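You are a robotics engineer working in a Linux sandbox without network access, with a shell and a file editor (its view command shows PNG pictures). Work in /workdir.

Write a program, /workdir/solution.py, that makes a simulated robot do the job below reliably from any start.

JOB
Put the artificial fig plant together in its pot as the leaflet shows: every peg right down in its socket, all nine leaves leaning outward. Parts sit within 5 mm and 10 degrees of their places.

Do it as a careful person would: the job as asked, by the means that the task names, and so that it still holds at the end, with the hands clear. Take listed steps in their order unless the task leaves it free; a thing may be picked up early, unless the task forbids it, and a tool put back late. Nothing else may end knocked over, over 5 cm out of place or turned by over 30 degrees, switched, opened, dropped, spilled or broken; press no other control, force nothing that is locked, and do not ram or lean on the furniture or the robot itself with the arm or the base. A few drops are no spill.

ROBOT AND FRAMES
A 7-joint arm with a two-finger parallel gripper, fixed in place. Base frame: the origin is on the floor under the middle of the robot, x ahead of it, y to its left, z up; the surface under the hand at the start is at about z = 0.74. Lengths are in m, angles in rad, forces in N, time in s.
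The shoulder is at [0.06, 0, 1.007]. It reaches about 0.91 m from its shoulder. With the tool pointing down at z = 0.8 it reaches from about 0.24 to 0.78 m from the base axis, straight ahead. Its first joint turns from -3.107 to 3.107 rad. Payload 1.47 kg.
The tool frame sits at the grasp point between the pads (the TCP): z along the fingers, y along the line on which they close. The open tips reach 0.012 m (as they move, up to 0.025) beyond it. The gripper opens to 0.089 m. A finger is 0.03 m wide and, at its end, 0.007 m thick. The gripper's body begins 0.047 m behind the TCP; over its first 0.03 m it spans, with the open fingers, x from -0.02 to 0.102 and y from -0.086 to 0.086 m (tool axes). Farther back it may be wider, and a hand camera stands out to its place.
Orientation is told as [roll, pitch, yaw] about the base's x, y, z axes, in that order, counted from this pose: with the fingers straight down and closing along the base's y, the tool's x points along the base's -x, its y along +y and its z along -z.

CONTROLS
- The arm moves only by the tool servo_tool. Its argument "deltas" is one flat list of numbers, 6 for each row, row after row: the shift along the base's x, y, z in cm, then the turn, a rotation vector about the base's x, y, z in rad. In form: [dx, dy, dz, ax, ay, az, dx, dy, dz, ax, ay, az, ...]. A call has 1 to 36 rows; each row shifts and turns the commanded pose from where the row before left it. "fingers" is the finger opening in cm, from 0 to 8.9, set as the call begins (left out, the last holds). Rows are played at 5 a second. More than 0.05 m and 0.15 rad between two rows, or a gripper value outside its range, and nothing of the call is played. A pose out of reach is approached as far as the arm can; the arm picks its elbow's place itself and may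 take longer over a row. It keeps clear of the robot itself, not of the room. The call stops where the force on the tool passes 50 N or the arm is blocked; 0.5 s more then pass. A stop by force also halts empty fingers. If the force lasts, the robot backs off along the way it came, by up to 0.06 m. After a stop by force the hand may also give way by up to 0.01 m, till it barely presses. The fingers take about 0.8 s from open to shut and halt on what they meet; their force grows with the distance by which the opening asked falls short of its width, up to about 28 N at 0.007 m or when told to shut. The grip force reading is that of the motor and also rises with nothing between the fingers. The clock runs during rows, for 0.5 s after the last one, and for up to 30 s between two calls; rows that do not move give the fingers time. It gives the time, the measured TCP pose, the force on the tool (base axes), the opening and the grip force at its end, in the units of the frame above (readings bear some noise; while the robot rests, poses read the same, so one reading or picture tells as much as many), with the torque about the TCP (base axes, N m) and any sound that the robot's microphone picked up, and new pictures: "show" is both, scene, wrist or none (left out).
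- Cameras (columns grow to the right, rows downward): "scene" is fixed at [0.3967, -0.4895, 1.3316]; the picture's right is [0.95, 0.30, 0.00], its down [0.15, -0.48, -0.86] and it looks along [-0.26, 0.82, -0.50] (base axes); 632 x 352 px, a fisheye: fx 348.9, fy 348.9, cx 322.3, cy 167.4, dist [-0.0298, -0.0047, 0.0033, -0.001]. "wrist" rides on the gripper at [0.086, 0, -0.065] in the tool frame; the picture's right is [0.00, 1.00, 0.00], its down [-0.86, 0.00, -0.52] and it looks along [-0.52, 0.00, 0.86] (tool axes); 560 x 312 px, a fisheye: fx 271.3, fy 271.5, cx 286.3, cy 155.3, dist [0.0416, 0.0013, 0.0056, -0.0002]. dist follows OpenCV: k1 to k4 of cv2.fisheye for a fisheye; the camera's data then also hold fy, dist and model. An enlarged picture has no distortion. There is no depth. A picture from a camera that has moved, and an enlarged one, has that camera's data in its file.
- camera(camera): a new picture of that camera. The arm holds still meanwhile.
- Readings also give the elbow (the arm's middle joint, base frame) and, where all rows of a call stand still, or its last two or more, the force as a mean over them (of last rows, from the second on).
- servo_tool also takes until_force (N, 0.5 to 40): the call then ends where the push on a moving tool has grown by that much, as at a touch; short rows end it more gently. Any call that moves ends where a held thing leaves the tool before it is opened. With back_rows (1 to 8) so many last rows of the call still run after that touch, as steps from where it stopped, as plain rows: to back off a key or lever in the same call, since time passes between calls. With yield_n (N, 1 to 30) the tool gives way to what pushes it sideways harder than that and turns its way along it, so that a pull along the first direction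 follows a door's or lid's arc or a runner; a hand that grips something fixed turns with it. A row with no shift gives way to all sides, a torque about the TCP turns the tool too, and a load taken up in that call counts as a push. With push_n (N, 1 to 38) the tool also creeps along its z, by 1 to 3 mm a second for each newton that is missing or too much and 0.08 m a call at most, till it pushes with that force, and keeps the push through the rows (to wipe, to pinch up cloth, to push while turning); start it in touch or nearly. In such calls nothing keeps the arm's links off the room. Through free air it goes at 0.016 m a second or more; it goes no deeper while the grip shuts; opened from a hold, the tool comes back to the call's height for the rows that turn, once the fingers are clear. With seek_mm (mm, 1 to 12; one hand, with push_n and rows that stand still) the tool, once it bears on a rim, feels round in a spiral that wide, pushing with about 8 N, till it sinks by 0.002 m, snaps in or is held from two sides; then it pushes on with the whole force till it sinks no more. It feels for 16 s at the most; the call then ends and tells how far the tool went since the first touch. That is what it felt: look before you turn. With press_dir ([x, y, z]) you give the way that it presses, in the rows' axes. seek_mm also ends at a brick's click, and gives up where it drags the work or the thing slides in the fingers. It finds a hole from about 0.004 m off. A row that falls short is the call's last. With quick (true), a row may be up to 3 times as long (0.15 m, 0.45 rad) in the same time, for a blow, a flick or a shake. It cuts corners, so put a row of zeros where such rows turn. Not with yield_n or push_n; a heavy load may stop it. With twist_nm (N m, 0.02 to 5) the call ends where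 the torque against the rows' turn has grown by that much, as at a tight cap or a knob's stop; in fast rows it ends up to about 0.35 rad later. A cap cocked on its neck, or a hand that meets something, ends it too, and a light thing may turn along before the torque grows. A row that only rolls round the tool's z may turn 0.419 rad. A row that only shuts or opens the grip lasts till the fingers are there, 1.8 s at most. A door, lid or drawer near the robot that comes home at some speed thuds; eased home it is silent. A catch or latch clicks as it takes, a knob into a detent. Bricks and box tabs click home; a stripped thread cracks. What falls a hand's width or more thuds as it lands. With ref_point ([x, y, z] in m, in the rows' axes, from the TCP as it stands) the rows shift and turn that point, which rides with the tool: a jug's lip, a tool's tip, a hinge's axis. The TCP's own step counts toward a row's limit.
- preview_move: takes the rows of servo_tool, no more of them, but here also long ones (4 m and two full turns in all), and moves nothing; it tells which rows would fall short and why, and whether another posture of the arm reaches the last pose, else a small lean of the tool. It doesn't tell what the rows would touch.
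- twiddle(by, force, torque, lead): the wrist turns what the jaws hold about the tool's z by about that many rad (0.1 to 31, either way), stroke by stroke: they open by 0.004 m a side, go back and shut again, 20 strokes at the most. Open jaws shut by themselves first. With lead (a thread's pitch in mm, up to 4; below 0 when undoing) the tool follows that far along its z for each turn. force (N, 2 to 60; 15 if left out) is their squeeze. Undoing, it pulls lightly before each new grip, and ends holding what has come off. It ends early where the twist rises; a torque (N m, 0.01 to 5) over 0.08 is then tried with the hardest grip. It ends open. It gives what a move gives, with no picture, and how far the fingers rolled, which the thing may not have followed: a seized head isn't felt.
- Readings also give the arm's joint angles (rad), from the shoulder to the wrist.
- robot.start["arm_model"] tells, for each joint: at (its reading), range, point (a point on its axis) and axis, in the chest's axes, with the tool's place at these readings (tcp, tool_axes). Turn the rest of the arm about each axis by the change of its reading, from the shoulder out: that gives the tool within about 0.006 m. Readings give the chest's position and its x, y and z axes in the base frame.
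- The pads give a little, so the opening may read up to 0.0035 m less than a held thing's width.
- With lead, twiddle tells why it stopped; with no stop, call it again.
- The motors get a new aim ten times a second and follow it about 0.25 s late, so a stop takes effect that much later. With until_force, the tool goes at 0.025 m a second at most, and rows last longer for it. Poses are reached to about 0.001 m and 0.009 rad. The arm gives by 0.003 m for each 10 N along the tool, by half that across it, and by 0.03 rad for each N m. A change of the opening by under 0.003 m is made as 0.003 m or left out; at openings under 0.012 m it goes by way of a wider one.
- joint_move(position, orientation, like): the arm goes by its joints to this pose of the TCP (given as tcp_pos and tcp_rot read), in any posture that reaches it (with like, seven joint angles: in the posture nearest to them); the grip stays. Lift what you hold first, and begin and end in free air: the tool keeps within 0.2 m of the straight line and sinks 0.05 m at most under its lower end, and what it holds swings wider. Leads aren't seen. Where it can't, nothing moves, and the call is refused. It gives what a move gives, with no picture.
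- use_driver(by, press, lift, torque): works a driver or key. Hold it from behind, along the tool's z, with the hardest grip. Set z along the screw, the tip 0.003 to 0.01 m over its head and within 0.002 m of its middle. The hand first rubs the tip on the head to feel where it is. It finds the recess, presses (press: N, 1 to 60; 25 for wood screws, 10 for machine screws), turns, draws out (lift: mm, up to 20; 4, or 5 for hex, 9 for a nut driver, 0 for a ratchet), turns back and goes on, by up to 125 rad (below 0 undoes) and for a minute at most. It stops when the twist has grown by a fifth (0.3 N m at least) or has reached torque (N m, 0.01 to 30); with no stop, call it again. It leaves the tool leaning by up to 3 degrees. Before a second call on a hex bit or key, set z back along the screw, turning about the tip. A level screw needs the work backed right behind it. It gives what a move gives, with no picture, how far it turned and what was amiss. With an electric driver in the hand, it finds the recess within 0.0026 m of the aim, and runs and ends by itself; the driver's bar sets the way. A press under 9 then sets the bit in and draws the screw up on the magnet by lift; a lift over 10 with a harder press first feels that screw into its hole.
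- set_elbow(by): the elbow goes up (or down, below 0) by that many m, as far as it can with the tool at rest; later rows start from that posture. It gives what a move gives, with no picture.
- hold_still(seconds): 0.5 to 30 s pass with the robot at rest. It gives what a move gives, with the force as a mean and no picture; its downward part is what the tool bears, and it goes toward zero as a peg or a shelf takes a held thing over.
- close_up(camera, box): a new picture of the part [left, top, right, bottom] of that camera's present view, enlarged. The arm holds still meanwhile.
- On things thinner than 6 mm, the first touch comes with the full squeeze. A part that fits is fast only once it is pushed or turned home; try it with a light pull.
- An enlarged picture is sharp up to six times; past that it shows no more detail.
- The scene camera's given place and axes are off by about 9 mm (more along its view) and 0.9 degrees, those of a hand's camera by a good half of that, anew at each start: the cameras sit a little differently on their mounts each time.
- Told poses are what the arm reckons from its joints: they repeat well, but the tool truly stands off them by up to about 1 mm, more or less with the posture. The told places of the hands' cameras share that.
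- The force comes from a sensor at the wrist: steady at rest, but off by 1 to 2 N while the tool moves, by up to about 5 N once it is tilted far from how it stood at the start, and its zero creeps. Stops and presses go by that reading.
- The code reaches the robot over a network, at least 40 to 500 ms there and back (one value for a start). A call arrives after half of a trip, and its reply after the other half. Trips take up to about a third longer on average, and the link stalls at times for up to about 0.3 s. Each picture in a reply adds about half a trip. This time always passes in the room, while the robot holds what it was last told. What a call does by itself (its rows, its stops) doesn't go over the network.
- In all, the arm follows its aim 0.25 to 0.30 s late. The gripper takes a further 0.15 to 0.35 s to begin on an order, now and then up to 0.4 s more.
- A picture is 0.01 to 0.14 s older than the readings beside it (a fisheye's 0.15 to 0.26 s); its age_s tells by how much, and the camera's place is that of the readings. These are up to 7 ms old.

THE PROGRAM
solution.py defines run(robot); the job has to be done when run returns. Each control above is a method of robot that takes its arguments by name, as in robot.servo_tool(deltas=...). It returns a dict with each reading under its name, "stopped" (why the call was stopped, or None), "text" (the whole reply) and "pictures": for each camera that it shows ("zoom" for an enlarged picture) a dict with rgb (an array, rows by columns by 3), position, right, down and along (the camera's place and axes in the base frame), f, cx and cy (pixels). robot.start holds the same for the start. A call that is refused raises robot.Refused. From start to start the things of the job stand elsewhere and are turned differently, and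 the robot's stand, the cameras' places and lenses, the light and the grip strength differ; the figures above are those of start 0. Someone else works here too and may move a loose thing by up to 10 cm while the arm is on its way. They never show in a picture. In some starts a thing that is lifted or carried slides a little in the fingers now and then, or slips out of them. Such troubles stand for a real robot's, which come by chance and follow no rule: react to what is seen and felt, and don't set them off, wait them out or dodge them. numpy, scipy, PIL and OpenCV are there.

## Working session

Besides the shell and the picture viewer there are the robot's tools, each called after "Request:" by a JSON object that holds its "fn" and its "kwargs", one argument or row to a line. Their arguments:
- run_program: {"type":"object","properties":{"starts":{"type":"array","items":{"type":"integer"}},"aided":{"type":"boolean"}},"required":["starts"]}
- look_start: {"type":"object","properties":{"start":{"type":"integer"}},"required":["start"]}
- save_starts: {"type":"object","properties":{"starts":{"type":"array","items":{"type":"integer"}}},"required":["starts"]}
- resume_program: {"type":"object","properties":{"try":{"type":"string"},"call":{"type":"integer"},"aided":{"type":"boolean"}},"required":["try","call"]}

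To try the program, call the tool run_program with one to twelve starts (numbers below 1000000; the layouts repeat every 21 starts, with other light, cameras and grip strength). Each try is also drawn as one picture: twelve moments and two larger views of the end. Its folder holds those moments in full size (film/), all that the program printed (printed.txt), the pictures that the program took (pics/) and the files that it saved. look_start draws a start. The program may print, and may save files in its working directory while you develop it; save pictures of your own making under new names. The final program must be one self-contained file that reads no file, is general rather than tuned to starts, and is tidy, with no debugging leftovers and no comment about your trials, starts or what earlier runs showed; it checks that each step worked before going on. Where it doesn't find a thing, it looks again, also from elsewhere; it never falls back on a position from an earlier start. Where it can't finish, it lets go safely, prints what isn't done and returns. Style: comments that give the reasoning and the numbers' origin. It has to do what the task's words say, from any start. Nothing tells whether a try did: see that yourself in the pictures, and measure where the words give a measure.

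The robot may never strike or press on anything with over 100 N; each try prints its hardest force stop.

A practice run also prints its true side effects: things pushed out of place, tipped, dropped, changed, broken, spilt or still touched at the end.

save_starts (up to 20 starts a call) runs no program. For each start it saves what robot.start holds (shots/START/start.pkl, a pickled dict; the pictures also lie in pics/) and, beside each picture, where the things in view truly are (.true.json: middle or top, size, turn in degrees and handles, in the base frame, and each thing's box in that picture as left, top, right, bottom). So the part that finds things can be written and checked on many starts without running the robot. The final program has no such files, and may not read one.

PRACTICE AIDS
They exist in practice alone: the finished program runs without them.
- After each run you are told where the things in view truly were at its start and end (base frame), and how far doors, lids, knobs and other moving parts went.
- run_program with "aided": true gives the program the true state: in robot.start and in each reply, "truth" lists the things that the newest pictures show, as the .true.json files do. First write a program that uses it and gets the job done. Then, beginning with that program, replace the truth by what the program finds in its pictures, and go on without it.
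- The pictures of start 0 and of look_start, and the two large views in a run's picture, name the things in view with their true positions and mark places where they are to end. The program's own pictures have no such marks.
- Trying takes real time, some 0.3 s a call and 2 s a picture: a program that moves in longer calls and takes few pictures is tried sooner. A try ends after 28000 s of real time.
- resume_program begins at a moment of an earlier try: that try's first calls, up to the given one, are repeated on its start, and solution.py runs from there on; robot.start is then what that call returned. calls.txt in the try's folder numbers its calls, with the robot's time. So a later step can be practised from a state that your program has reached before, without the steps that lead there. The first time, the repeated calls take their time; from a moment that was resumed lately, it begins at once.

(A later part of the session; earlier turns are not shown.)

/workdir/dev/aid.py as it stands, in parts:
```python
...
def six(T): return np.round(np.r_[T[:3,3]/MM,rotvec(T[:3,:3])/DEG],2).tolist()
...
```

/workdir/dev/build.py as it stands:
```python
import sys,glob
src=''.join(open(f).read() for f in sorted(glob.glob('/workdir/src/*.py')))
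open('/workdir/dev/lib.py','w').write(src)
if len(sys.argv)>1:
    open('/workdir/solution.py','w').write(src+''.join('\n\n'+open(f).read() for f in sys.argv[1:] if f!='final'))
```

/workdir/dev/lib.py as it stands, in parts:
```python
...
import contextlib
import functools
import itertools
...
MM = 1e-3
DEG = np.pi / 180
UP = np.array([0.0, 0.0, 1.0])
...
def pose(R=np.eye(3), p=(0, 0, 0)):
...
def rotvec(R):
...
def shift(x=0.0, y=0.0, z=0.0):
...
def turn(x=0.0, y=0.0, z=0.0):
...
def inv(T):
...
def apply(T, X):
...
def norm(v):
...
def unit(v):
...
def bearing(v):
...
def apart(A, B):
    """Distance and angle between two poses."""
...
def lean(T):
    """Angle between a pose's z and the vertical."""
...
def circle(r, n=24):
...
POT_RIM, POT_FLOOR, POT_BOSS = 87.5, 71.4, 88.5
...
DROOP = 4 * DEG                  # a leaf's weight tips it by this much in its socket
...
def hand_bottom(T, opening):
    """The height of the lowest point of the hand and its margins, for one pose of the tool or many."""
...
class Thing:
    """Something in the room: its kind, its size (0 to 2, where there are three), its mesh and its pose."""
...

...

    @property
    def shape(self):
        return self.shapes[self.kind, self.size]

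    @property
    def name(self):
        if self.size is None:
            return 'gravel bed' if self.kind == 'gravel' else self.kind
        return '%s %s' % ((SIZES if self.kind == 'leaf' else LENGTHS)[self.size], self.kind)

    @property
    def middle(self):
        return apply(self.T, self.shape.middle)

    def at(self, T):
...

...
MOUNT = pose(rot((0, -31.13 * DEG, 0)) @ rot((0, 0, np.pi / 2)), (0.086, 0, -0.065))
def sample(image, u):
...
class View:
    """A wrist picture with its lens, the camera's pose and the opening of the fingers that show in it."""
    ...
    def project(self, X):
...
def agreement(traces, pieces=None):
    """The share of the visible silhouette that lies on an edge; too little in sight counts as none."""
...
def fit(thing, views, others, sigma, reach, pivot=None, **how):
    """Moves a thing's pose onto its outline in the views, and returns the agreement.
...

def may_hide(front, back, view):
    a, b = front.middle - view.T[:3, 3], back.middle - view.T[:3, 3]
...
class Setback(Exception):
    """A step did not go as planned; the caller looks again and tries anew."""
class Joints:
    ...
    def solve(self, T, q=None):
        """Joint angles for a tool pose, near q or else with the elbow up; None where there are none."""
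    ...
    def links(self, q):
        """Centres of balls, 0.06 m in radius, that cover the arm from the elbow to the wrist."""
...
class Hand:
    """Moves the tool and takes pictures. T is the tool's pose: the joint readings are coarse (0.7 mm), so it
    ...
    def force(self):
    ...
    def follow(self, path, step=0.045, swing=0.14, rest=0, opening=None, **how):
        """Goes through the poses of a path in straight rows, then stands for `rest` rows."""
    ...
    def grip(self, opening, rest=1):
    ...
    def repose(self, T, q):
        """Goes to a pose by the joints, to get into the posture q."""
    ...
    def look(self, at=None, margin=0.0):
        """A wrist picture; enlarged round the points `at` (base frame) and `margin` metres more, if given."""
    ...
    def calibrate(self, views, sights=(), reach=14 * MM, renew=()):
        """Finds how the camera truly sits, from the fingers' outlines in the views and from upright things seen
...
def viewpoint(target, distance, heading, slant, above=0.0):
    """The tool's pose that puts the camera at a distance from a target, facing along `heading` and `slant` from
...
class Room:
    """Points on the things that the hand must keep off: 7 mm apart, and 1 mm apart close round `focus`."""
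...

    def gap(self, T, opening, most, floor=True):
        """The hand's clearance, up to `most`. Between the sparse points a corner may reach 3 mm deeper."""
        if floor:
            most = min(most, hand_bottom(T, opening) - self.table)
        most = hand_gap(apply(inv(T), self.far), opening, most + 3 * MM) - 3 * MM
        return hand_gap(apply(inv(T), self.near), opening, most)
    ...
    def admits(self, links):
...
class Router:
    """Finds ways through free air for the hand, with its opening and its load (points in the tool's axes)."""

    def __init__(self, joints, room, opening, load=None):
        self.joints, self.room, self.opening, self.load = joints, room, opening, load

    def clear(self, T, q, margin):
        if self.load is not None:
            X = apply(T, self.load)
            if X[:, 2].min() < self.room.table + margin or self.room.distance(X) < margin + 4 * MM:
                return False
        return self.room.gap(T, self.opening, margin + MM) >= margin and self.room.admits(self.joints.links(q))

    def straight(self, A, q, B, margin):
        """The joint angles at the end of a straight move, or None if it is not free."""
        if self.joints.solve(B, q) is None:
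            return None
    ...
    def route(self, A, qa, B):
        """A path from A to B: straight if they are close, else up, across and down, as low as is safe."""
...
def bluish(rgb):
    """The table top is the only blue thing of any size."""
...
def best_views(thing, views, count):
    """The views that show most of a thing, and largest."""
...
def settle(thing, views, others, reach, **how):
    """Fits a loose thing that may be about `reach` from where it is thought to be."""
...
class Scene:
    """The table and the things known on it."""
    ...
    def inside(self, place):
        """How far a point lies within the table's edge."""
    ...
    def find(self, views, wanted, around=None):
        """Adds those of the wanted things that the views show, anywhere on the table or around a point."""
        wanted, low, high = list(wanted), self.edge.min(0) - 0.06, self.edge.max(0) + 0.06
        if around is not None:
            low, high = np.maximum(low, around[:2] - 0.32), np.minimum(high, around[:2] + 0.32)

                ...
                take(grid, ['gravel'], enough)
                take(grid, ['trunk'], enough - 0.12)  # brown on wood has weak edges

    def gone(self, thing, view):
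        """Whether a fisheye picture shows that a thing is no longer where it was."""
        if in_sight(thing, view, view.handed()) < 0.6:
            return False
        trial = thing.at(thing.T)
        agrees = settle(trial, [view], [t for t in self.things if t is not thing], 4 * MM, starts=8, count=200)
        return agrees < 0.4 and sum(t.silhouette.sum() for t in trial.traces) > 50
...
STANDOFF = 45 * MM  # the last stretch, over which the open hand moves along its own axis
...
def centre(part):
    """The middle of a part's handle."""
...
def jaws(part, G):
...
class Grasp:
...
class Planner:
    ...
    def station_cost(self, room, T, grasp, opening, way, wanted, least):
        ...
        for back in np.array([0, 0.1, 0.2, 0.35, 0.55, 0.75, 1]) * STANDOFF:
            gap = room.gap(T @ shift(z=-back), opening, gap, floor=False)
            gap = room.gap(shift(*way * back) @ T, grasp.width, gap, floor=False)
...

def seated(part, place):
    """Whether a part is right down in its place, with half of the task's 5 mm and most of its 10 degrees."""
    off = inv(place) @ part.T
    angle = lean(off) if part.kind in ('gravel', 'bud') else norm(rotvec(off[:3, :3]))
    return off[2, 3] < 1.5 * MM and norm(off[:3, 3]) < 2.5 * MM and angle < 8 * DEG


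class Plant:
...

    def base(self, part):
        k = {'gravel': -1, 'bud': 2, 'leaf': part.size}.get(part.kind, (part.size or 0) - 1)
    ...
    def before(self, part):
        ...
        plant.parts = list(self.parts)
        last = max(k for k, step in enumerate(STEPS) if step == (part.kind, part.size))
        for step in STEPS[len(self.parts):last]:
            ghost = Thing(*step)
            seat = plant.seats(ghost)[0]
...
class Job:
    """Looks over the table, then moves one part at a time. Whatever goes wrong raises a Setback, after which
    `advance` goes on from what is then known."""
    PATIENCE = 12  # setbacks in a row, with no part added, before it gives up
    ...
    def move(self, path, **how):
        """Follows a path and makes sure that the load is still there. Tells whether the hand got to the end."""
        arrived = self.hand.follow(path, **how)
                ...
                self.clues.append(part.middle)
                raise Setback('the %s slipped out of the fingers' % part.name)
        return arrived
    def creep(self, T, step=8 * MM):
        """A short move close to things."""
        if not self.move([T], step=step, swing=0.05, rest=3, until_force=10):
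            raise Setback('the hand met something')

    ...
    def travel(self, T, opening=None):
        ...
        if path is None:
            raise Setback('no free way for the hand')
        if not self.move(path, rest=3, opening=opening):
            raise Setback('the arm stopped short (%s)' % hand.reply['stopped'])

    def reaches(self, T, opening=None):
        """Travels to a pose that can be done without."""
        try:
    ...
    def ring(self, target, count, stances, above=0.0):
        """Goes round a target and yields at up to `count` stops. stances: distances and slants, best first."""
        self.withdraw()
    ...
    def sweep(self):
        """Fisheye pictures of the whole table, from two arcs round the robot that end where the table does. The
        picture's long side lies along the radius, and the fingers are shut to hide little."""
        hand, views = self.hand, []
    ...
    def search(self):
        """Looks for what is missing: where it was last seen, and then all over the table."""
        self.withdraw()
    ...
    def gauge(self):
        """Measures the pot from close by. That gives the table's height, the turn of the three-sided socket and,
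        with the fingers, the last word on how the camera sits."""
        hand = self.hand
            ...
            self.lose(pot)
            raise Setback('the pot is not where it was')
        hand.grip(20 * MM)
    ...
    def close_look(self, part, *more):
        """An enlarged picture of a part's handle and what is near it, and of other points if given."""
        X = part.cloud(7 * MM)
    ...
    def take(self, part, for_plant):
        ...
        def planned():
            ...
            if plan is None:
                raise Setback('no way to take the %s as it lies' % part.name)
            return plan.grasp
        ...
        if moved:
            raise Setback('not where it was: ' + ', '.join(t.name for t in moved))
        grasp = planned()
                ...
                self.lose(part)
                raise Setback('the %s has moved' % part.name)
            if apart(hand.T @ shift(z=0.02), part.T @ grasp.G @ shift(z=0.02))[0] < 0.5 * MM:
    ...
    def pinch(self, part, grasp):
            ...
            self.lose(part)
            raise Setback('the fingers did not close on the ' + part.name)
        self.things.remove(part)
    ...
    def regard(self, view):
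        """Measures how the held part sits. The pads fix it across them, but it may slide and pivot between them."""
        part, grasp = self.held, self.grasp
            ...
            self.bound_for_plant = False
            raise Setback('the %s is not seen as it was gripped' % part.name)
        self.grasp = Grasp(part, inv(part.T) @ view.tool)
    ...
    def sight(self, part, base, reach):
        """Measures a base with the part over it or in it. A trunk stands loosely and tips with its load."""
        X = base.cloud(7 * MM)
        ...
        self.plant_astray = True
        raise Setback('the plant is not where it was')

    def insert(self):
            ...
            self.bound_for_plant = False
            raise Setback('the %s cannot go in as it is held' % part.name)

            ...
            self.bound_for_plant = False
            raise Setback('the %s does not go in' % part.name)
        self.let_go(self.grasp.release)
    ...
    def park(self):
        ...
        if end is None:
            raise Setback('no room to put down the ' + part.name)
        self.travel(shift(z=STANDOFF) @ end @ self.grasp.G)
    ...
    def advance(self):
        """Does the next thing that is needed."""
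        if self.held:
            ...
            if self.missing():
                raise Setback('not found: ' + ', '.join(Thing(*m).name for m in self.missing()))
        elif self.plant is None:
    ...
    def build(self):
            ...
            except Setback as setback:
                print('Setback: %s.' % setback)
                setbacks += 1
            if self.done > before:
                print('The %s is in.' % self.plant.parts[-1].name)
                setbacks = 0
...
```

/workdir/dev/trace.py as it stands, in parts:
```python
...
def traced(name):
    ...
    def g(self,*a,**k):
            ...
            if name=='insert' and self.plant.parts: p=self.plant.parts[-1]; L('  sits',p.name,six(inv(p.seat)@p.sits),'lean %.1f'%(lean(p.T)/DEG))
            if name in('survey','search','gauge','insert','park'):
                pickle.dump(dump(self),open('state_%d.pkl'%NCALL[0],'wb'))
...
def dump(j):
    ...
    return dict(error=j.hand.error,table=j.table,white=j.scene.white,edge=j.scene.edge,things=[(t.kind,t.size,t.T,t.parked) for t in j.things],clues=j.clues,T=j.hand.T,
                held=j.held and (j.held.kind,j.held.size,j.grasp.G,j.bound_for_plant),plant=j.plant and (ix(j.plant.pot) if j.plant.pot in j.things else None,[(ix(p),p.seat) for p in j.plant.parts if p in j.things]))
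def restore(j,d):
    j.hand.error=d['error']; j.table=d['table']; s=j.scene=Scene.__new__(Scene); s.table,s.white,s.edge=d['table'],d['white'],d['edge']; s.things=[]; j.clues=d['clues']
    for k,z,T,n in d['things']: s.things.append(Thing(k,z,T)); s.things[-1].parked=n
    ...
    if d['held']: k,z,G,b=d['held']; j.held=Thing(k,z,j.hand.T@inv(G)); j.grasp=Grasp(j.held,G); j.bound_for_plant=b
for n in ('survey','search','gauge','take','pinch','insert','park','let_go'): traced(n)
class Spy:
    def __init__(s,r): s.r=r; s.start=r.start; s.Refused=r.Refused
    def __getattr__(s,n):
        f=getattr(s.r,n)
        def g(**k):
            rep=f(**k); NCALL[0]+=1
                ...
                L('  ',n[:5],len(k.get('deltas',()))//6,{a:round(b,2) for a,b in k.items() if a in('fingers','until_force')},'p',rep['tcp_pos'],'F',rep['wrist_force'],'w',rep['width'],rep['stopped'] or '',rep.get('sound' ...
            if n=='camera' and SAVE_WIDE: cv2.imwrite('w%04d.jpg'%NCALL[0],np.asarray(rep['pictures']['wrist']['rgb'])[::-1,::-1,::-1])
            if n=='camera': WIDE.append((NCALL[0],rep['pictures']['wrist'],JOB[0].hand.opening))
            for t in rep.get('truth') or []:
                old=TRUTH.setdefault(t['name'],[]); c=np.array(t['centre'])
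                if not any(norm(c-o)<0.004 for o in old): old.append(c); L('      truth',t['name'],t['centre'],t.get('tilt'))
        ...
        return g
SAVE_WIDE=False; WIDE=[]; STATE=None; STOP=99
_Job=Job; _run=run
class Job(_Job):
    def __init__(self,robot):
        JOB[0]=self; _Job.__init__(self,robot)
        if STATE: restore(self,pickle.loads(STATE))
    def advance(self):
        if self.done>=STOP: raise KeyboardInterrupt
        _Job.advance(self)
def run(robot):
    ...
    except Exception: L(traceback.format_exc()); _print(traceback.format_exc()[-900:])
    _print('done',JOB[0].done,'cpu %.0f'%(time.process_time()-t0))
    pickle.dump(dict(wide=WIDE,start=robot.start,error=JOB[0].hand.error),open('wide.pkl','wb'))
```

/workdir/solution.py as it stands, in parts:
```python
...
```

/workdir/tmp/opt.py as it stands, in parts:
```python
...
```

View /workdir/tmp/a.png

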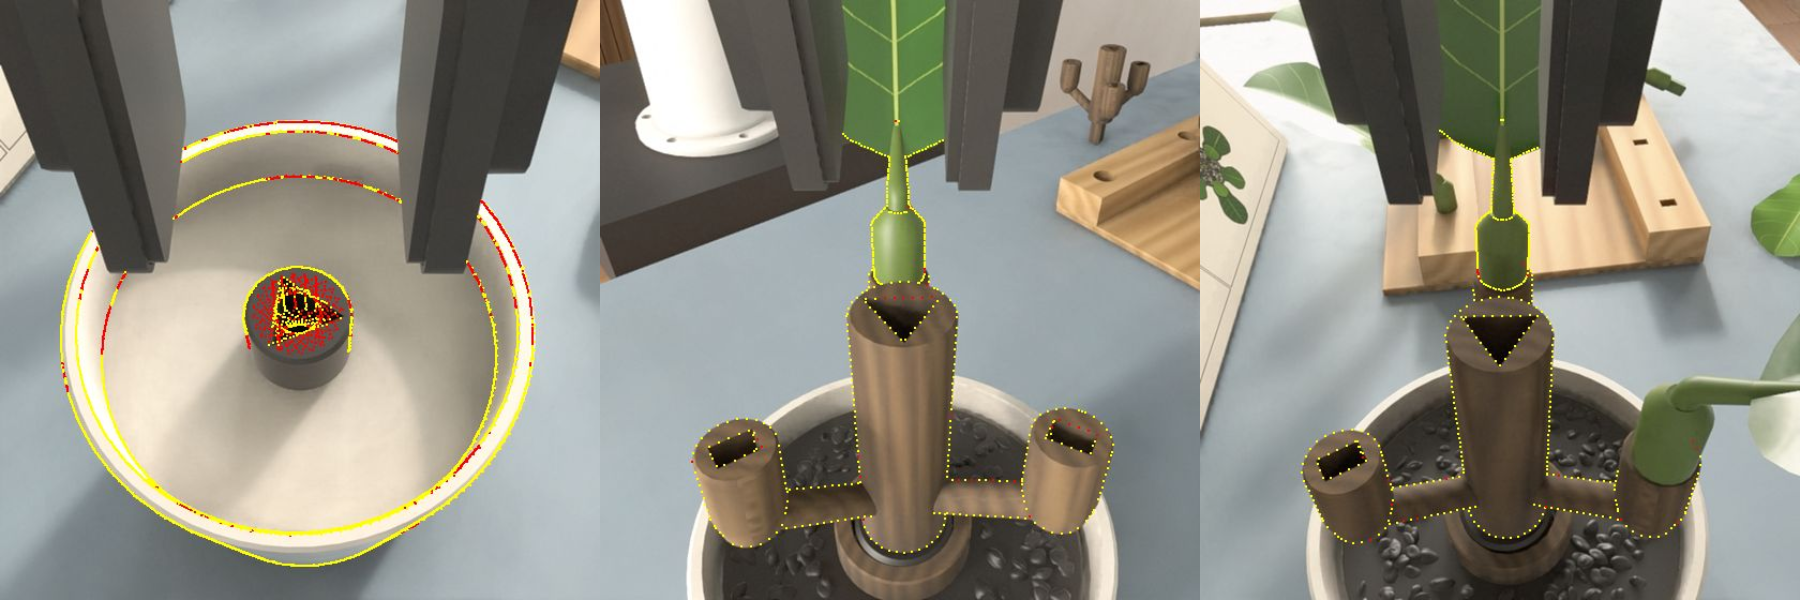

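```bash
cd /workdir && python - <<'EOF'
import re
def sub(path, old, new, count=1):
    s=open(path).read(); assert old in s, (path, old[:60]); open(path,'w').write(s.replace(old,new,count))

# --- refit helper
sub('src/b_sight.py','''def may_hide(''','''def refit(thing, views, others, tries, pivot=None):
    """Like fit, with ever wider tries (sigma, reach) until one agrees well; the best is kept."""
    start, results = thing.T, []
    for sigma, reach in tries:
        thing.T = start
        results.append((fit(thing, views, others, sigma, reach, pivot), thing.T))
        if results[-1][0] > 0.8:
            break
    agrees, thing.T = max(results, key=lambda result: result[0])
    return agrees


def may_hide(''')

# --- router floor
sub('src/d_room.py','''    """Finds ways through free air for the hand, with its opening and its load (points in the tool's axes)."""

    def __init__(self, joints, room, opening, load=None):
        self.joints, self.room, self.opening, self.load = joints, room, opening, load

    def clear(self, T, q, margin):
        if self.load is not None:
            X = apply(T, self.load)
            if X[:, 2].min() < self.room.table + margin or self.room.distance(X) < margin + 4 * MM:
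                return False
        return self.room.gap(T, self.opening, margin + MM) >= margin and self.room.admits(self.joints.links(q))
''','''    """Finds ways through free air for the hand, with its opening and its load (points in the tool's axes).
    Both stay over the height `floor`, except on their way up or down."""

    def __init__(self, joints, room, opening, load=None, floor=0.0):
        self.joints, self.room, self.opening, self.load, self.floor = joints, room, opening, load, floor

    def clear(self, T, q, margin):
        floor = max(self.room.table, self.floor * (margin > 0)) + margin
        if self.load is not None:
            X = apply(T, self.load)
            if X[:, 2].min() < floor or self.room.distance(X) < margin + 4 * MM:
                return False
        return (hand_bottom(T, self.opening) >= floor and self.room.gap(T, self.opening, margin + MM) >= margin
                and self.room.admits(self.joints.links(q)))
''')
sub('src/d_room.py','''    def gap(self, T, opening, most, floor=True):
        """The hand's clearance, up to `most`. Between the sparse points a corner may reach 3 mm deeper."""
        if floor:
            most = min(most, hand_bottom(T, opening) - self.table)
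''','''    def gap(self, T, opening, most):
        """The hand's clearance, up to `most`. Between the sparse points a corner may reach 3 mm deeper."""
''')
s=open('src/f_plan.py').read().replace(', floor=False',''); open('src/f_plan.py','w').write(s)

# --- plant
sub('src/g_plant.py','''def seated(part, place):
    """Whether a part is right down in its place, with half of the task's 5 mm and most of its 10 degrees."""
    off = inv(place) @ part.T
    angle = lean(off) if part.kind in ('gravel', 'bud') else norm(rotvec(off[:3, :3]))
    return off[2, 3] < 1.5 * MM and norm(off[:3, 3]) < 2.5 * MM and angle < 8 * DEG
''','''def key_turn(pot, views):
    """How far the pot's three-sided socket is turned. Its corners make three dark spots on rings round the axis."""
    rings = np.concatenate([circle(r, 60) for r in (6, 7, 8)])
    X = apply(pot.T, np.c_[rings, np.full(len(rings), POT_BOSS)] * MM)
    light = sum(sample(view.soft, view.project(X)[None])[0].sum(1) for view in views)
    return np.angle(-light @ unit(rings).dot((1, 1j)) ** 3) / 3


def fit_in_place(part, place, views, others):
    """Fits a part that should be in a socket. That leaves it free only to rise and to tip, so even a single
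    picture tells its height."""
    part.T = place @ turn(y=DROOP * (part.kind == 'leaf'))
    side = 0.8 if part.kind == 'gravel' else 0.2
    return refit(part, views, others, [([side, side, 1, 1.5, 2, 1.5], 3 * MM), ([side, side, 6, 3, 4, 3], 10 * MM)],
                 np.eye(4))


def seated(part, place):
    """Whether a part is right down in its place, with half of the task's 5 mm and most of its 10 degrees."""
    off = inv(place) @ part.T
    angle = lean(off) if part.kind in ('gravel', 'bud') else norm(rotvec(off[:3, :3]))
    return off[2, 3] < 2 * MM and norm(off[:3, 3]) < 2.5 * MM and angle < 8.5 * DEG
''')
sub('src/g_plant.py','''    def base(self, part):''','''    @property
    def lacking(self):
        """The steps that are still to be done, in their order."""
        steps = list(STEPS)
        for part in self.parts:
            steps.remove((part.kind, part.size))
        return steps

    @property
    def cloud(self):
        return np.concatenate([thing.cloud(7 * MM) for thing in [self.pot] + self.parts])

    def base(self, part):''')
sub('src/g_plant.py','''        last = max(k for k, step in enumerate(STEPS) if step == (part.kind, part.size))
        for step in STEPS[len(self.parts):last]:
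''','''        last = max(k for k, step in enumerate(self.lacking) if step == (part.kind, part.size))
        for step in self.lacking[:last]:
''')
EOF
cat > src/h_job.py <<'EOF'


# ---------------------------------------------------------------- the job

class Job:
    """Looks over the table, then moves one part at a time. Whatever goes wrong raises a Setback, after which
    `advance` goes on from what is then known."""
    PATIENCE = 12  # setbacks in a row, with no part added, before it gives up

    def __init__(self, robot):
        self.hand = Hand(robot)
        self.scene = self.plant = self.planner = None
        self.table = 0.74  # as the task gives it, until the pot has been measured
        self.held = self.grasp = None
        self.bound_for_plant = False
        self.way_back = None  # the pose to return to when the hand is down among things
        self.clues = []       # where things that are missing were last seen
        self.doubt = False    # whether the plant has to be looked over before the hand comes near it

    # ------------------------------------------------------------ moving and looking

    @property
    def things(self):
        return self.scene.things if self.scene else []

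    def router(self, opening=0.0):
        load = self.held and apply(inv(self.grasp.G), self.held.shape.cloud(7 * MM))
        floor = self.plant.cloud[:, 2].max() if self.doubt else 0.0
        return Router(self.hand.joints, Room(self.things, self.table), max(opening, self.hand.opening), load, floor)

    def move(self, path, **how):
        """Follows a path and makes sure that the load is still there. Tells whether the hand got to the end."""
        arrived = self.hand.follow(path, **how)
        if self.held:
            self.held.T = self.hand.T @ inv(self.grasp.G)
            if self.hand.opening < self.grasp.width - 4 * MM:  # the pads give by 3.5 mm at most
                part, self.held = self.held, None
                self.clues.append(part.middle)
                self.mistrust_plant()
                raise Setback('the %s slipped out of the fingers' % part.name)
        return arrived

    def mistrust_plant(self):
        """After a mishap near it. The pot is so light that it slides away at a touch that cannot be felt."""
        if self.plant and norm(self.hand.T[:2, 3] - self.plant.pot.T[:2, 3]) < 0.3:
            self.doubt = True

    def creep(self, T, step=8 * MM):
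        """A short move close to things."""
        if not self.move([T], step=step, swing=0.05, rest=3, until_force=10):
            self.mistrust_plant()
            raise Setback('the hand met something')

    def withdraw(self):
        if self.way_back is not None:
            T, self.way_back = self.way_back, None
            self.move([T], step=10 * MM, swing=0.05, rest=1)

    def way_to(self, poses, opening=0.0):
        """A path to the first of these poses that can be reached, or None."""
        self.withdraw()
        router = self.router(opening)
        return next(filter(None, (router.route(self.hand.T, self.hand.q, T) for T in poses)), None)

    def travel(self, *poses, opening=None):
        path = self.way_to(poses, opening or 0.0)
        if path is None:
            raise Setback('no free way for the hand')
        if not self.move(path, rest=3, opening=opening):
            self.mistrust_plant()
            raise Setback('the arm stopped short (%s)' % self.hand.reply['stopped'])

    def reaches(self, T):
        """Travels to a pose that can be done without."""
        path = self.way_to([T])
        return path is not None and self.move(path, rest=3)

    def ring(self, target, count, stances, above=0.0):
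        """Goes round a target and yields at up to `count` stops. stances: distances and slants, best first."""
        self.withdraw()
        router, stops = self.router(), []
        above = -0.3 if self.held else above  # to see past the load
        for heading in bearing(target) + (np.arange(count) + 0.5) * 2 * np.pi / count:
            for distance, slant in stances:
                T = viewpoint(target, distance, heading, slant * DEG, above)
                q = self.hand.joints.solve(T)
                if q is not None and router.clear(T, q, 30 * MM):
                    stops.append((q[6], T))
                    break
        for _, T in sorted(stops, key=lambda stop: stop[0], reverse=bool(self.hand.q[6] > 0)):
            if self.reaches(T):
                yield T

    # ------------------------------------------------------------ finding things

    def sweep(self):
        """Fisheye pictures of the whole table, from two arcs round the robot that end where the table does. The
        picture's long side lies along the radius, and the fingers are shut to hide little."""
        hand, views = self.hand, []
        start = angle = bearing(hand.T[:3, 3])

        def stop(radius, height, side):
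            eye = np.array([0.06 + radius * np.cos(angle), radius * np.sin(angle), self.table + height])
            return viewpoint(eye, 0, angle + side * np.pi / 2, 12 * DEG)

        inner, outer = (0.38, 0.35, 1), (0.57, 0.39, -1)
        hand.grip(0)
        hand.repose(stop(*inner), hand.joints.solve(stop(*inner)))
        for leg, (arc, way) in enumerate(((inner, -1), (outer, 1), (inner, -1))):
            over_table = leg == 0
            while abs(angle - start) < 2.4:
                self.reaches(stop(*arc))
                views.append(hand.look())
                share = bluish(views[-1].rgb).mean()
                if angle < start + 0.45 if leg == 2 else over_table and share < 0.25:
                    break
                over_table |= share > 0.3
                angle += way * 17 * DEG
        return views

    def survey(self):
        hand = self.hand
        hand.calibrate([hand.lens])
        views = self.sweep()
        scene = self.scene = Scene(views, self.table)
        # The pot and the holders are large and are seen from all round, so they tell how the camera is turned.
        scene.find(views, FIXTURES[:3])
        hand.calibrate([hand.lens, views[0]], [(t, best_views(t, views, 6)) for t in scene.things], 6 * MM, views)
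        for thing in scene.things:
            settle(thing, best_views(thing, views, 4), scene.things, 2 * MM, starts=4)
        scene.find(views, self.missing())
        if self.missing():
            self.search()

    def missing(self):
        known = collections.Counter((t.kind, t.size) for t in self.things + [self.held] if t)
        return list((collections.Counter(FIXTURES + STEPS) - known).elements())

    def lose(self, thing):
        self.things.remove(thing)
        self.clues.append(thing.middle)

    def search(self):
        """Looks for what is missing: where it was last seen, and then all over the table."""
        self.withdraw()
        self.hand.grip(0)
        low, high = self.scene.edge.min(0), self.scene.edge.max(0)
        places = [p for p in itertools.product(*(np.arange(a + 0.1, b, 0.2) for a, b in zip(low, high)))
                  if self.scene.inside(p) > 0.05 and norm(p) < 0.8]
        clues, self.clues = self.clues, []
        places.sort(key=lambda p: norm(p - (clues[0] if clues else self.hand.T[:3, 3])[:2]))
        for place in clues + places:
            if not self.missing():
                return
            target = np.r_[place[:2], self.table + 0.02]
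            views = [self.hand.look() for _ in self.ring(target, 6, ((0.33, 28), (0.42, 28), (0.5, 15), (0.42, 42)))]
            if views:
                for thing in [t for t in self.things if t.kind != 'leaflet' and not self.in_plant(t)]:
                    if norm(thing.middle - target) < 0.2 and all(
                            self.scene.gone(thing, view) for view in best_views(thing, views, 2) or views):
                        self.things.remove(thing)
                self.scene.find(views, self.missing(), target)

    def in_plant(self, thing):
        return self.plant is not None and thing in [self.plant.pot] + self.plant.parts

    def gauge(self):
        """Measures the pot from close by. That gives the table's height, the turn of the three-sided socket and,
        with the fingers, the last word on how the camera sits."""
        hand = self.hand
        pot = next(t for t in self.things if t.kind == 'pot')
        boss = apply(pot.T, UP * POT_BOSS * MM)
        hand.grip(30 * MM)
        views = [hand.look(boss, 0.06) for _ in self.ring(boss, 4, ((0.19, 25), (0.25, 20), (0.32, 15)), 0.1)]
        if len(views) < 2 or fit(pot, views, self.things, [3, 3, 2, 0.2, 0.2, 0.1], 8 * MM) < 0.5:
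            self.lose(pot)
            raise Setback('the pot is not where it was')
        hand.grip(20 * MM)
        hand.calibrate(views + [hand.look(apply(hand.T, UP * 0.01), 0.03)], [(pot, views)], 2.5 * MM, views)
        pot.T = pot.T @ turn(z=key_turn(pot, views))
        self.table = self.scene.table = pot.T[2, 3]
        self.plant, self.planner = Plant(pot), Planner(hand.joints, self.table, self.scene.edge)

    # ------------------------------------------------------------ looking the plant over

    def find_pot(self):
        """Finds the pot near where it stood, by looking in under the leaves."""
        pot, known = self.plant.pot, self.scene.things
        views = [self.hand.look() for _ in self.ring(pot.middle, 8, ((0.45, 42), (0.56, 42), (0.5, 28), (0.55, 15)))]
        found = self.scene.without([pot] + self.plant.parts).find(views, [('pot', None)], pot.middle)
        if not found:
            raise Setback('the pot is not to be seen')
        pot.T = shift(*(found[0].T - pot.T)[:2, 3]) @ pot.T
        self.plant.carry(pot)

    def review(self):
        """Looks at the plant from all round, and keeps in it only the parts that are right down in their sockets."""
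        before, pot = self.plant, self.plant.pot
        X = before.cloud
        middle = np.r_[pot.T[:2, 3], X[:, 2].max() - 0.1 * (len(X) > len(pot.cloud(7 * MM)))]
        views = [self.hand.look(X, 0.015) for _ in self.ring(middle, 4, ((0.3, 35), (0.36, 35), (0.4, 22), (0.45, 12)))]
        if len(views) < 2 or refit(pot, views, self.things, [([d, d, 1, 0.1, 0.1, 0.1], 2 * d * MM) for d in (2, 7)]) < 0.5:
            self.find_pot()
            raise Setback('the pot had moved')
        if not any(part.kind == 'trunk' for part in before.parts):
            pot.T = pot.T @ turn(z=key_turn(pot, views))
        before.carry(pot)
        plant, unseated = Plant(pot), []
        others = [t for t in self.things if t not in before.parts]
        for old in before.parts:
            part = Thing(old.kind, old.size)
            base = plant.base(part)
            if base.name != old.base.name:
                continue  # its trunk is gone
            screen = others + [t for t in before.parts if t is not old]
            if part.kind == 'trunk' and base is pot:  # the pot is round; only this trunk shows how it has turned
                pot.T = pot.T @ turn(z=turn_of(old, views, screen))
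                before.carry(pot)
            agrees = fit_in_place(part, base.T @ old.seat, views, screen)
            if agrees > 0.45 and seated(part, base.T @ old.seat):
                plant.attach(part, old.seat)
                old.T = part.T
                before.carry(old)
            elif agrees > 0.6:
                unseated.append(part)
        self.scene.things, self.plant, self.doubt = others + plant.parts + unseated, plant, False
        if len(plant.parts) < len(before.parts):
            self.clues.append(pot.middle)
            raise Setback('not in place: ' + ', '.join(
                Thing(*step).name for step in (collections.Counter(plant.lacking) - collections.Counter(before.lacking)).elements()))

    # ------------------------------------------------------------ taking a part

    def order(self):
        return Order(self.planner, self.plant, self.things)

    def close_look(self, part, *more):
        """An enlarged picture of a part's handle and what is near it, and of other points if given."""
        X = part.cloud(7 * MM)
        return self.hand.look(np.concatenate([X[norm(X - centre(part)) < 0.05], *more]), 4 * MM)

    def take(self, part, for_plant):
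        hand = self.hand

        def planned():
            plan = self.order().into_plant(part) if for_plant else self.order().aside(part)
            if plan is None:
                raise Setback('no way to take the %s as it lies' % part.name)
            return plan.grasp

        # One picture tells distance poorly, so the first is taken from beside the way in.
        grasp = planned()
        self.travel(*(part.T @ grasp.G @ shift(0, side * aside, -back) for aside, back in (
            (0.08, 0.08), (0.06, 0.13), (0.04, 0.06), (0, 0.07)) for side in (1, -1)), opening=grasp.opening)
        wide, views = hand.look(), [hand.look(part.cloud(7 * MM), 12 * MM)]
        moved = [t for t in self.things if t is not part and t.kind != 'leaflet' and not self.in_plant(t)
                 and norm(t.middle - centre(part)) < 0.25 and self.scene.gone(t, wide)]
        if all(settle(part, views, self.things, reach) < 0.65 for reach in (6 * MM, 12 * MM, 4 * MM)):
            moved.append(part)
        for thing in moved:
            self.lose(thing)
        if moved:
            raise Setback('not where it was: ' + ', '.join(t.name for t in moved))
        grasp = planned()
        self.travel(part.T @ grasp.G @ shift(z=-STANDOFF), opening=grasp.opening)
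        self.way_back = hand.T
        for back, reach in ((15 * MM, 4 * MM), (0, 2 * MM), (0, 1.5 * MM), (0, 1.5 * MM)):
            view = self.close_look(part)
            if settle(part, views + [view], self.things, reach) < 0.5 or agreement(part.traces[-1:]) < 0.4:
                self.lose(part)
                raise Setback('the %s has moved' % part.name)
            if apart(hand.T @ shift(z=0.02), part.T @ grasp.G @ shift(z=0.02))[0] < 0.6 * MM:
                break
            self.creep(part.T @ grasp.G @ shift(z=-back))
        self.pinch(part, grasp)
        self.bound_for_plant = for_plant

    def pinch(self, part, grasp):
        hand = self.hand
        G, way = inv(part.T) @ hand.T, way_out(part)
        if not -3.5 * MM < hand.grip(0) - grasp.width < 2.5 * MM:
            hand.grip(grasp.opening)
            self.lose(part)
            raise Setback('the fingers did not close on the ' + part.name)
        self.things.remove(part)
        self.held, self.grasp, self.way_back = part, Grasp(part, centred(part, G)), None
        self.bound_for_plant = False
        self.move([shift(*way * STANDOFF) @ hand.T], step=8 * MM, rest=2)
        self.regard(self.close_look(part))

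    def regard(self, view):
        """Measures how the held part sits. The pads fix it across them, but it may slide and pivot between them."""
        part, grasp = self.held, self.grasp
        part.T = view.tool @ inv(grasp.G)
        rock = 2 if part.kind == 'bud' else 0.7  # the bud has no straight sides to lie along the pads
        tries = [([slack, 0.3, slack, rock, 3 * slack, 2 * slack], 2 * slack * MM) for slack in (1, 4)]
        if refit(part, [view], self.things, tries, jaws(part, grasp.G)) < 0.45:
            self.bound_for_plant = False
            raise Setback('the %s is not seen as it was gripped' % part.name)
        self.grasp = Grasp(part, inv(part.T) @ view.tool)

    # ------------------------------------------------------------ putting it in

    def sight(self, part, base, reach):
        """Measures a base with the part over it or in it. A trunk stands loosely and tips with its load."""
        X = base.cloud(7 * MM)
        view = self.close_look(part, X[X[:, 2] > X[:, 2].max() - 0.05])
        if part is self.held:
            part.T = view.tool @ inv(self.grasp.G)
        tip, spin = (0.2, 0.1) if base.kind == 'pot' else (1.5, 2)
        tries = [([d, d, d / 2, tip * wide, tip * wide, spin * wide], 2 * d * MM)
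                 for d, wide in ((reach / MM / 2, 1), (3, 1.5), (8, 2))]
        start = base.T
        if refit(base, [view], self.things + [part], tries, np.eye(4)) < 0.55:
            base.T, self.doubt = start, True
            raise Setback('the plant is not where it was')
        self.plant.carry(base)
        return view

    def insert(self):
        hand, plant, part = self.hand, self.plant, self.held
        base, peg = plant.base(part), peg_length(part)
        cost, seat = min(((self.planner.seat_cost(self.planner.socket_room(part.at(base.T @ S), self.things), base.T @ S, self.grasp), S)
                          for S in plant.seats(part)), key=lambda option: option[0])
        if cost == np.inf or self.grasp.gap(self.grasp.trunk) < -1.5 * MM or plant.lacking[0] != (part.kind, part.size):
            self.bound_for_plant = False
            raise Setback('the %s cannot go in as it is held' % part.name)

        def aim(height, nudge=(0, 0)):
            return base.T @ seat @ shift(nudge[0] * MM, nudge[1] * MM, height) @ self.grasp.G

        def measured(reach):
            self.regard(self.sight(part, base, reach))
            return apply(inv(base.T @ seat), apply(part.T, -UP * peg)) + UP * peg

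        # The first look is from over the whole plant, in case it has been moved.
        clear = plant.cloud[:, 2].max() + 10 * MM - (base.T @ seat)[2, 3]
        self.travel(aim(peg + max(clear, 35 * MM)), aim(peg + 35 * MM))
        self.way_back = hand.T
        measured(5 * MM)
        self.creep(aim(peg + 10 * MM))
        measured(3 * MM)
        for nudge in ((0, 0), (0, 0), (1, 0), (-1, 0), (0, 0.7), (0, -0.7), (2, 0), (-2, 0)):
            for _ in range(3):
                self.creep(aim(peg + 2.5 * MM, nudge), 4 * MM)
                if norm(measured(1.5 * MM)[:2] / MM - nudge) < 0.4:
                    break
            # The trunks give way under the push, so it aims well past the seat and ends by force.
            for push in (5, 8, 14):
                self.move([aim(-6 * MM, nudge if push == 5 else (0, 0))], step=1.2 * MM, rest=1, until_force=push)
                height = measured(3 * MM)[2]
                if not MM < height < peg - 3 * MM:  # else it is in the socket, but rubbing
                    break
            if height < MM:
                break
        else:
            self.bound_for_plant = False
            raise Setback('the %s does not go in' % part.name)
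        self.let_go(self.grasp.release)
        plant.attach(part, seat)
        self.doubt = True
        view = self.sight(part, base, 6 * MM)
        if fit_in_place(part, base.T @ seat, [view], self.things) > 0.55 and seated(part, base.T @ seat):
            plant.carry(part)
            self.doubt = not plant.lacking  # the finished plant is looked over once more

    def let_go(self, opening):
        """Opens the fingers and draws them back along their own length."""
        self.things.append(self.held)
        self.held = self.way_back = None
        self.hand.grip(opening)
        self.move([self.hand.T @ shift(z=-STANDOFF)], step=6 * MM, rest=3)

    def park(self):
        part, order = self.held, self.order()
        self.withdraw()
        end = self.planner.parking(part, self.grasp, self.things, lambda T: order.later(part, T))
        if end is None:
            raise Setback('no room to put down the ' + part.name)
        self.travel(shift(z=STANDOFF) @ end @ self.grasp.G)
        self.way_back = self.hand.T
        with contextlib.suppress(Setback):
            self.regard(self.close_look(part))
        self.move([shift(z=6 * MM) @ end @ self.grasp.G], step=10 * MM, until_force=4)
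        self.move([shift(z=-MM) @ end @ self.grasp.G], step=1.2 * MM, rest=1, until_force=3)
        part.parked += 1
        self.let_go(self.grasp.opening)
        part.T = settled(part, part.T)
        if settle(part, [self.hand.look(part.cloud(7 * MM), 15 * MM)], self.things, 8 * MM) < 0.65:
            self.lose(part)

    # ------------------------------------------------------------ all of it

    @property
    def lacking(self):
        return self.plant.lacking if self.plant else STEPS

    def advance(self):
        """Does the next thing that is needed."""
        due = self.lacking[:1] if self.plant else FIXTURES[:1]
        at_hand = any([(t.kind, t.size)] == due and not self.in_plant(t) for t in self.things)
        if self.scene is None:
            self.survey()
        elif self.doubt:
            self.review()
        elif self.held:
            self.insert() if self.bound_for_plant else self.park()
        elif self.missing() and (self.clues or not at_hand):
            self.search()
            if self.missing():
                raise Setback('not found: ' + ', '.join(Thing(*m).name for m in self.missing()))
        elif self.plant is None:
            self.gauge()
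        else:
            self.take(*self.order().next(*due[0]))

    def build(self):
        setbacks, fewest = 0, len(STEPS)
        while (self.lacking or self.doubt) and setbacks < self.PATIENCE:
            try:
                self.advance()
            except Setback as setback:
                print('Setback: %s.' % setback)
                setbacks += 1
            if len(self.lacking) < fewest:
                print('The %s is in.' % self.plant.parts[-1].name)
                setbacks, fewest = 0, len(self.lacking)


def run(robot):
    job = Job(robot)
    job.build()
EOF
python - <<'EOF'
def sub(path, old, new, count=1):
    s=open(path).read(); assert old in s, (path, old[:60]); open(path,'w').write(s.replace(old,new,count))
import os; os.chdir('/workdir')
sub('src/g_plant.py','''def fit_in_place(''','''def turn_of(trunk, views, others):
    """How far an upright trunk has turned from its pose; it looks the same every 120 degrees."""
    trials = []
    for angle in np.array([0, 15, -15, 30, -30, 45, -45, 60]) * DEG:
        trial = trunk.at(trunk.T @ turn(z=angle))
        trials.append((fit(trial, views, others, [0.5, 0.5, 0.5, 1.5, 1.5, 6], 5 * MM, np.eye(4), starts=16), trial))
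        if trials[-1][0] > 0.75:
            break
    return rotvec((inv(trunk.T) @ max(trials, key=lambda t: t[0])[1].T)[:3, :3])[2]


def fit_in_place(''')
sub('src/e_find.py','''        wanted, low, high = list(wanted), self.edge.min(0) - 0.06, self.edge.max(0) + 0.06
''','''        wanted, low, high = list(wanted), self.edge.min(0) - 0.06, self.edge.max(0) + 0.06
        count = len(self.things)
''')
sub('src/e_find.py','''                take(grid, ['trunk'], enough - 0.12)  # brown on wood has weak edges
''','''                take(grid, ['trunk'], enough - 0.12)  # brown on wood has weak edges
        return self.things[count:]

    def without(self, things):
        scene = copy.copy(self)
        scene.things = [t for t in self.things if t not in things]
        return scene
''')
sub('src/e_find.py','"""Adds those of the wanted things that the views show, anywhere on the table or around a point."""','"""Adds and returns those of the wanted things that the views show, on all the table or round a point."""')
sub('src/a_geom.py','import functools','import copy\nimport functools')
sub('src/h_job.py','pot, known = self.plant.pot, self.scene.things','pot = self.plant.pot')
# trace
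sub('dev/trace.py',"for n in ('survey','search','gauge','take','pinch','insert','park','let_go'): traced(n)","for n in ('survey','search','gauge','take','pinch','insert','park','let_go','review','find_pot'): traced(n)")
sub('dev/trace.py',"            if name in('survey','search','gauge','insert','park'):","""            if name=='review': L('  reviewed',*['%s %s;'%(p.name,np.round(six(inv(p.seat)@p.sits),1).tolist()) for p in self.plant.parts])
            if name=='gauge' and self.plant: L('  potyaw %.1f'%((bearing(self.plant.pot.T[:3,0])/DEG-60)%120),'true',POTYAW[0]%120)
            if name in('survey','search','gauge','insert','park','review'):""")
sub('dev/trace.py',"if self.done>=STOP:","if 14-len(self.lacking)>=STOP:")
sub('dev/trace.py',"_print('done',JOB[0].done,","_print('lacking',len(JOB[0].lacking),")
sub('dev/trace.py',"            if n=='camera' and SAVE_WIDE","""            if n=='servo_tool':
                CMD[0]=None if rep['stopped'] or CMD[0] is None else CMD[0]+np.reshape(k['deltas'],(-1,6))[:,:3].sum(0)/100
            if n=='joint_move': CMD[0]=None
            if n in('camera','close_up'):
                pic=next(iter(rep['pictures'].values())); R=np.array([pic['right'],pic['down'],pic['along']]).T; p=(pose(R,pic['position'])@inv(MOUNT))[:3,3]
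                if CMD[0] is None: CMD[0]=p; L('    @ reset')
                else: L('    @',np.round((p-CMD[0])/MM,2).tolist(),'aim',np.round((p-JOB[0].hand.T[:3,3])/MM,2).tolist())
            if n=='camera' and SAVE_WIDE""")
sub('dev/trace.py',"                old=TRUTH.setdefault","                if 'pot' in t['name']: POTYAW[0]=t['yaw']\n                LAST[t.get('id',t['name'])]=t\n                old=TRUTH.setdefault")
sub('dev/trace.py',"SAVE_WIDE=False;","CMD=[None]; POTYAW=[0]; LAST={}; SAVE_WIDE=False;")
sub('dev/trace.py',"held=j.held and","doubt=j.doubt,held=j.held and")
sub('dev/trace.py',"j.clues=d['clues']","j.clues=d['clues']; j.doubt=d.get('doubt',False)")
EOF
python dev/build.py dev/aid.py dev/trace.py tmp/opt.py && python -c "
import json;print(json.load(open('shots/21/pics/000_wrist.true.json')) if __import__('os').path.exists('shots/21/pics/000_wrist.true.json') else __import__('os').listdir('shots'))" | cut -c1-900
cat > tmp/k1.py <<'EOF'
import sys,json,glob; sys.path.insert(0,'dev')
from lib import *
from PIL import Image
import pickle
for run,st,fs in (('015_start1','state_53.pkl',['055','058','060','063']),):
    d=pickle.load(open('runs/%s/%s'%(run,st),'rb'))
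    pot=Thing('pot',None,[t for t in d['things'] if t[0]=='pot'][0][2])
    vs=[]
    for f in fs:
        p=json.load(open('runs/%s/pics/%s_zoom.json'%(run,f))); p['rgb']=np.array(Image.open('runs/%s/pics/%s_zoom.png'%(run,f)))
        vs.append(View(p,0.03,d['error']))
    y=bearing(pot.T[:3,0])
    print([(round(((y+key_turn(pot,v))/DEG-60)%120,1)) for v in [[v] for v in vs]+[vs]], -95%120, (y/DEG-60)%120)
EOF
python tmp/k1.py
```

```text
['3', '8', '5', '17', '9', '2', '11', '13', '6', '14', '19', '7', '0', '10', '18', '15', '12', '16', '4', '1']
[np.float64(23.8), np.float64(24.7), np.float64(24.4), np.float64(24.8), np.float64(24.5)] 25 21.714018080306218
```

```bash
cd /workdir && cat > dev/opt.py <<'EOF'
import sys,pickle,subprocess
# usage: opt.py STOP [statefile] [python edits on d]
s='STOP=%s\n'%sys.argv[1]
if len(sys.argv)>2:
    d=pickle.load(open(sys.argv[2],'rb'))
    if len(sys.argv)>3: exec(sys.argv[3])
    s+='STATE=%r\n'%pickle.dumps(d)
open('tmp/opt.py','w').write(s)
subprocess.run('python dev/build.py dev/aid.py dev/trace.py tmp/opt.py',shell=True)
EOF
cat > dev/lg <<'EOF'
#!/bin/bash
# lg RUN pattern [width]
grep -E "$2" /workdir/runs/$1*/log.txt -h | sed 's/np.float64//g; s/, /,/g; s/  */ /g; s/stopped in row \([0-9]*\): the force on the tool changed.*/STOP\1/' | cut -c1-${3:-150}
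EOF
chmod +x dev/lg; python dev/opt.py 99 runs/015_start1/state_110.pkl "d['doubt']=True"
```

```text
(no output)
```

Request:
{"fn": "resume_program", "kwargs": {
  "try": "015_start1",
  "call": 110,
  "aided": true
}}

```text
start 1: the program crashed; ended at 216 s after 0 calls; force stops 0; side effects: none; picture: runs/018_start1/film.png
truly, at the start (base frame, m): white plant pot middle [0.496, -0.13, 0.784], turned -95.0 degrees; gravel bed middle [0.309, -0.127, 0.748], turned -119.0 degrees; long trunk piece middle [0.361, 0.007, 0.782], turned -101.0 degrees; large plastic leaf middle [0.602, 0.092, 0.744], turned 68.0 degrees; large plastic leaf middle [0.527, 0.243, 0.797], turned 0.0 degrees; large plastic leaf middle [0.608, 0.386, 0.744], turned -26.0 degrees; medium trunk piece middle [0.274, 0.224, 0.777], turned 17.0 degrees; medium plastic leaf middle [0.551, -0.346, 0.8], turned 0.0 degrees; medium plastic leaf middle [0.551, -0.426, 0.8], turned 0.0 degrees; medium plastic leaf middle [0.551, -0.506, 0.8], turned 0.0 degrees; short trunk piece middle [0.375, 0.238, 0.778], turned 153.0 degrees; small plastic leaf middle [0.394, -0.254, 0.744], turned -24.0 degrees; small plastic leaf middle [0.293, -0.345, 0.744], turned 45.0 degrees; small plastic leaf middle [0.391, -0.471, 0.759], turned -4.0 degrees; plastic bud middle [0.388, -0.522, 0.784], turned -90.0 degrees; stem holder middle [0.422, 0.243, 0.753], turned -90.0 degrees
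truly, at the end (base frame, m): white plant pot middle [0.496, -0.13, 0.784], turned -95.0 degrees; gravel bed middle [0.495, -0.13, 0.82], turned -23.0 degrees; long trunk piece middle [0.504, -0.127, 0.851], turned 22.0 degrees; large plastic leaf middle [0.602, 0.092, 0.744], turned 68.0 degrees; large plastic leaf middle [0.527, 0.243, 0.797], turned 0.0 degrees; large plastic leaf middle [0.608, 0.386, 0.744], turned -26.0 degrees; medium trunk piece middle [0.274, 0.224, 0.777], turned 17.0 degrees; medium plastic leaf middle [0.551, -0.346, 0.8], turned 0.0 degrees; medium plastic leaf middle [0.551, -0.426, 0.8], turned 0.0 degrees; medium plastic leaf middle [0.551, -0.506, 0.8], turned 0.0 degrees; short trunk piece middle [0.375, 0.238, 0.778], turned 153.0 degrees; small plastic leaf middle [0.394, -0.254, 0.744], turned -24.0 degrees; small plastic leaf middle [0.293, -0.345, 0.744], turned 45.0 degrees; small plastic leaf middle [0.391, -0.471, 0.759], turned -4.0 degrees; plastic bud middle [0.388, -0.522, 0.784], turned -90.0 degrees; leaflet middle [0.726, -0.266, 0.873], turned -91.0 degrees
Traceback (most recent call last):
  File "solution.py", line 2182, in run
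    try: _run(Spy(robot))
         ~~~~^^^^^^^^^^^^
  File "solution.py", line 2056, in run
    job = Job(robot)
  File "solution.py", line 2175, in __init__
    JOB[0]=self; _Job.__init__(self,robot)
                 ~~~~~~~~~~~~~^^^^^^^^^^^^
  File "solution.py", line 1636, in __init__
    self.hand = Hand(robot)
                ~~~~^^^^^^^
  File "solution.py", line 694, in __init__
    self.lens = View(robot.start['pictures']['wrist'], robot.start['width'], self.error)
                     ~~~~~~~~~~~~~~~~~~~~~~~^^^^^^^^^
KeyError: 'wrist'

During handling of the above exception, another exception occurred:

Traceback (most recent call last):
  File "solution.py", line 2184, in run
    except Exception: L(traceback.format_exc()); _print(traceback.format_exc()[-900:])
                      ~^^^^^^^^^^^^^^^^^^^^^^^^
  File "solution.py", line 2092, in L
    j=JOB[0]; t=j.hand.reply.get('time',0) if j else 0
                ^^^^^^
AttributeError: 'Job' object has no attribute 'hand'
```

```bash
cd /workdir; dev/lg 018 ">>|TAKE|sits|review|REVIEW|SEARCH|Error" 400
```

```text
(no output)
```

```bash
cd /workdir && python - <<'EOF'
def sub(path, old, new, count=1):
    s=open(path).read(); assert old in s, (path, old[:60]); open(path,'w').write(s.replace(old,new,count))
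sub('dev/trace.py',"    def __init__(s,r): s.r=r; s.start=r.start; s.Refused=r.Refused","""    def __init__(s,r):
        s.r=r; s.start=r.start; s.Refused=r.Refused
        if STATE:
            d=pickle.loads(STATE); s.now=r.servo_tool(deltas=[0]*6,show='wrist'); s.start=dict(d['start0'],pictures=s.now['pictures'],width=s.now['width']); NCALL[0]=d['call']+1""")
sub('dev/trace.py',"        if STATE: restore(self,pickle.loads(STATE))","        if STATE: self.hand.reply=robot.now; restore(self,pickle.loads(STATE))")
sub('dev/trace.py',"def run(robot):\n    t0=time.process_time()\n    try: _run(Spy(robot))","def run(robot):\n    t0=time.process_time(); spy=Spy(robot); pickle.dump({k:v for k,v in spy.start.items() if k not in('pictures','truth','text')},open('start0.pkl','wb'))\n    try: _run(spy)")
sub('dev/opt.py',"    if len(sys.argv)>3","""    import os; D=os.path.dirname(sys.argv[2]); d['call']=int(sys.argv[2].split('_')[-1][:-4])
    st=pickle.load(open(D+'/start0.pkl','rb')) if os.path.exists(D+'/start0.pkl') else pickle.load(open(D+'/wide.pkl','rb'))['start']
    d['start0']={k:v for k,v in st.items() if k not in('pictures','truth','text')}
    if len(sys.argv)>3""")
EOF
python dev/opt.py 99 runs/015_start1/state_110.pkl "d['doubt']=True"
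```

```text
(no output)
```

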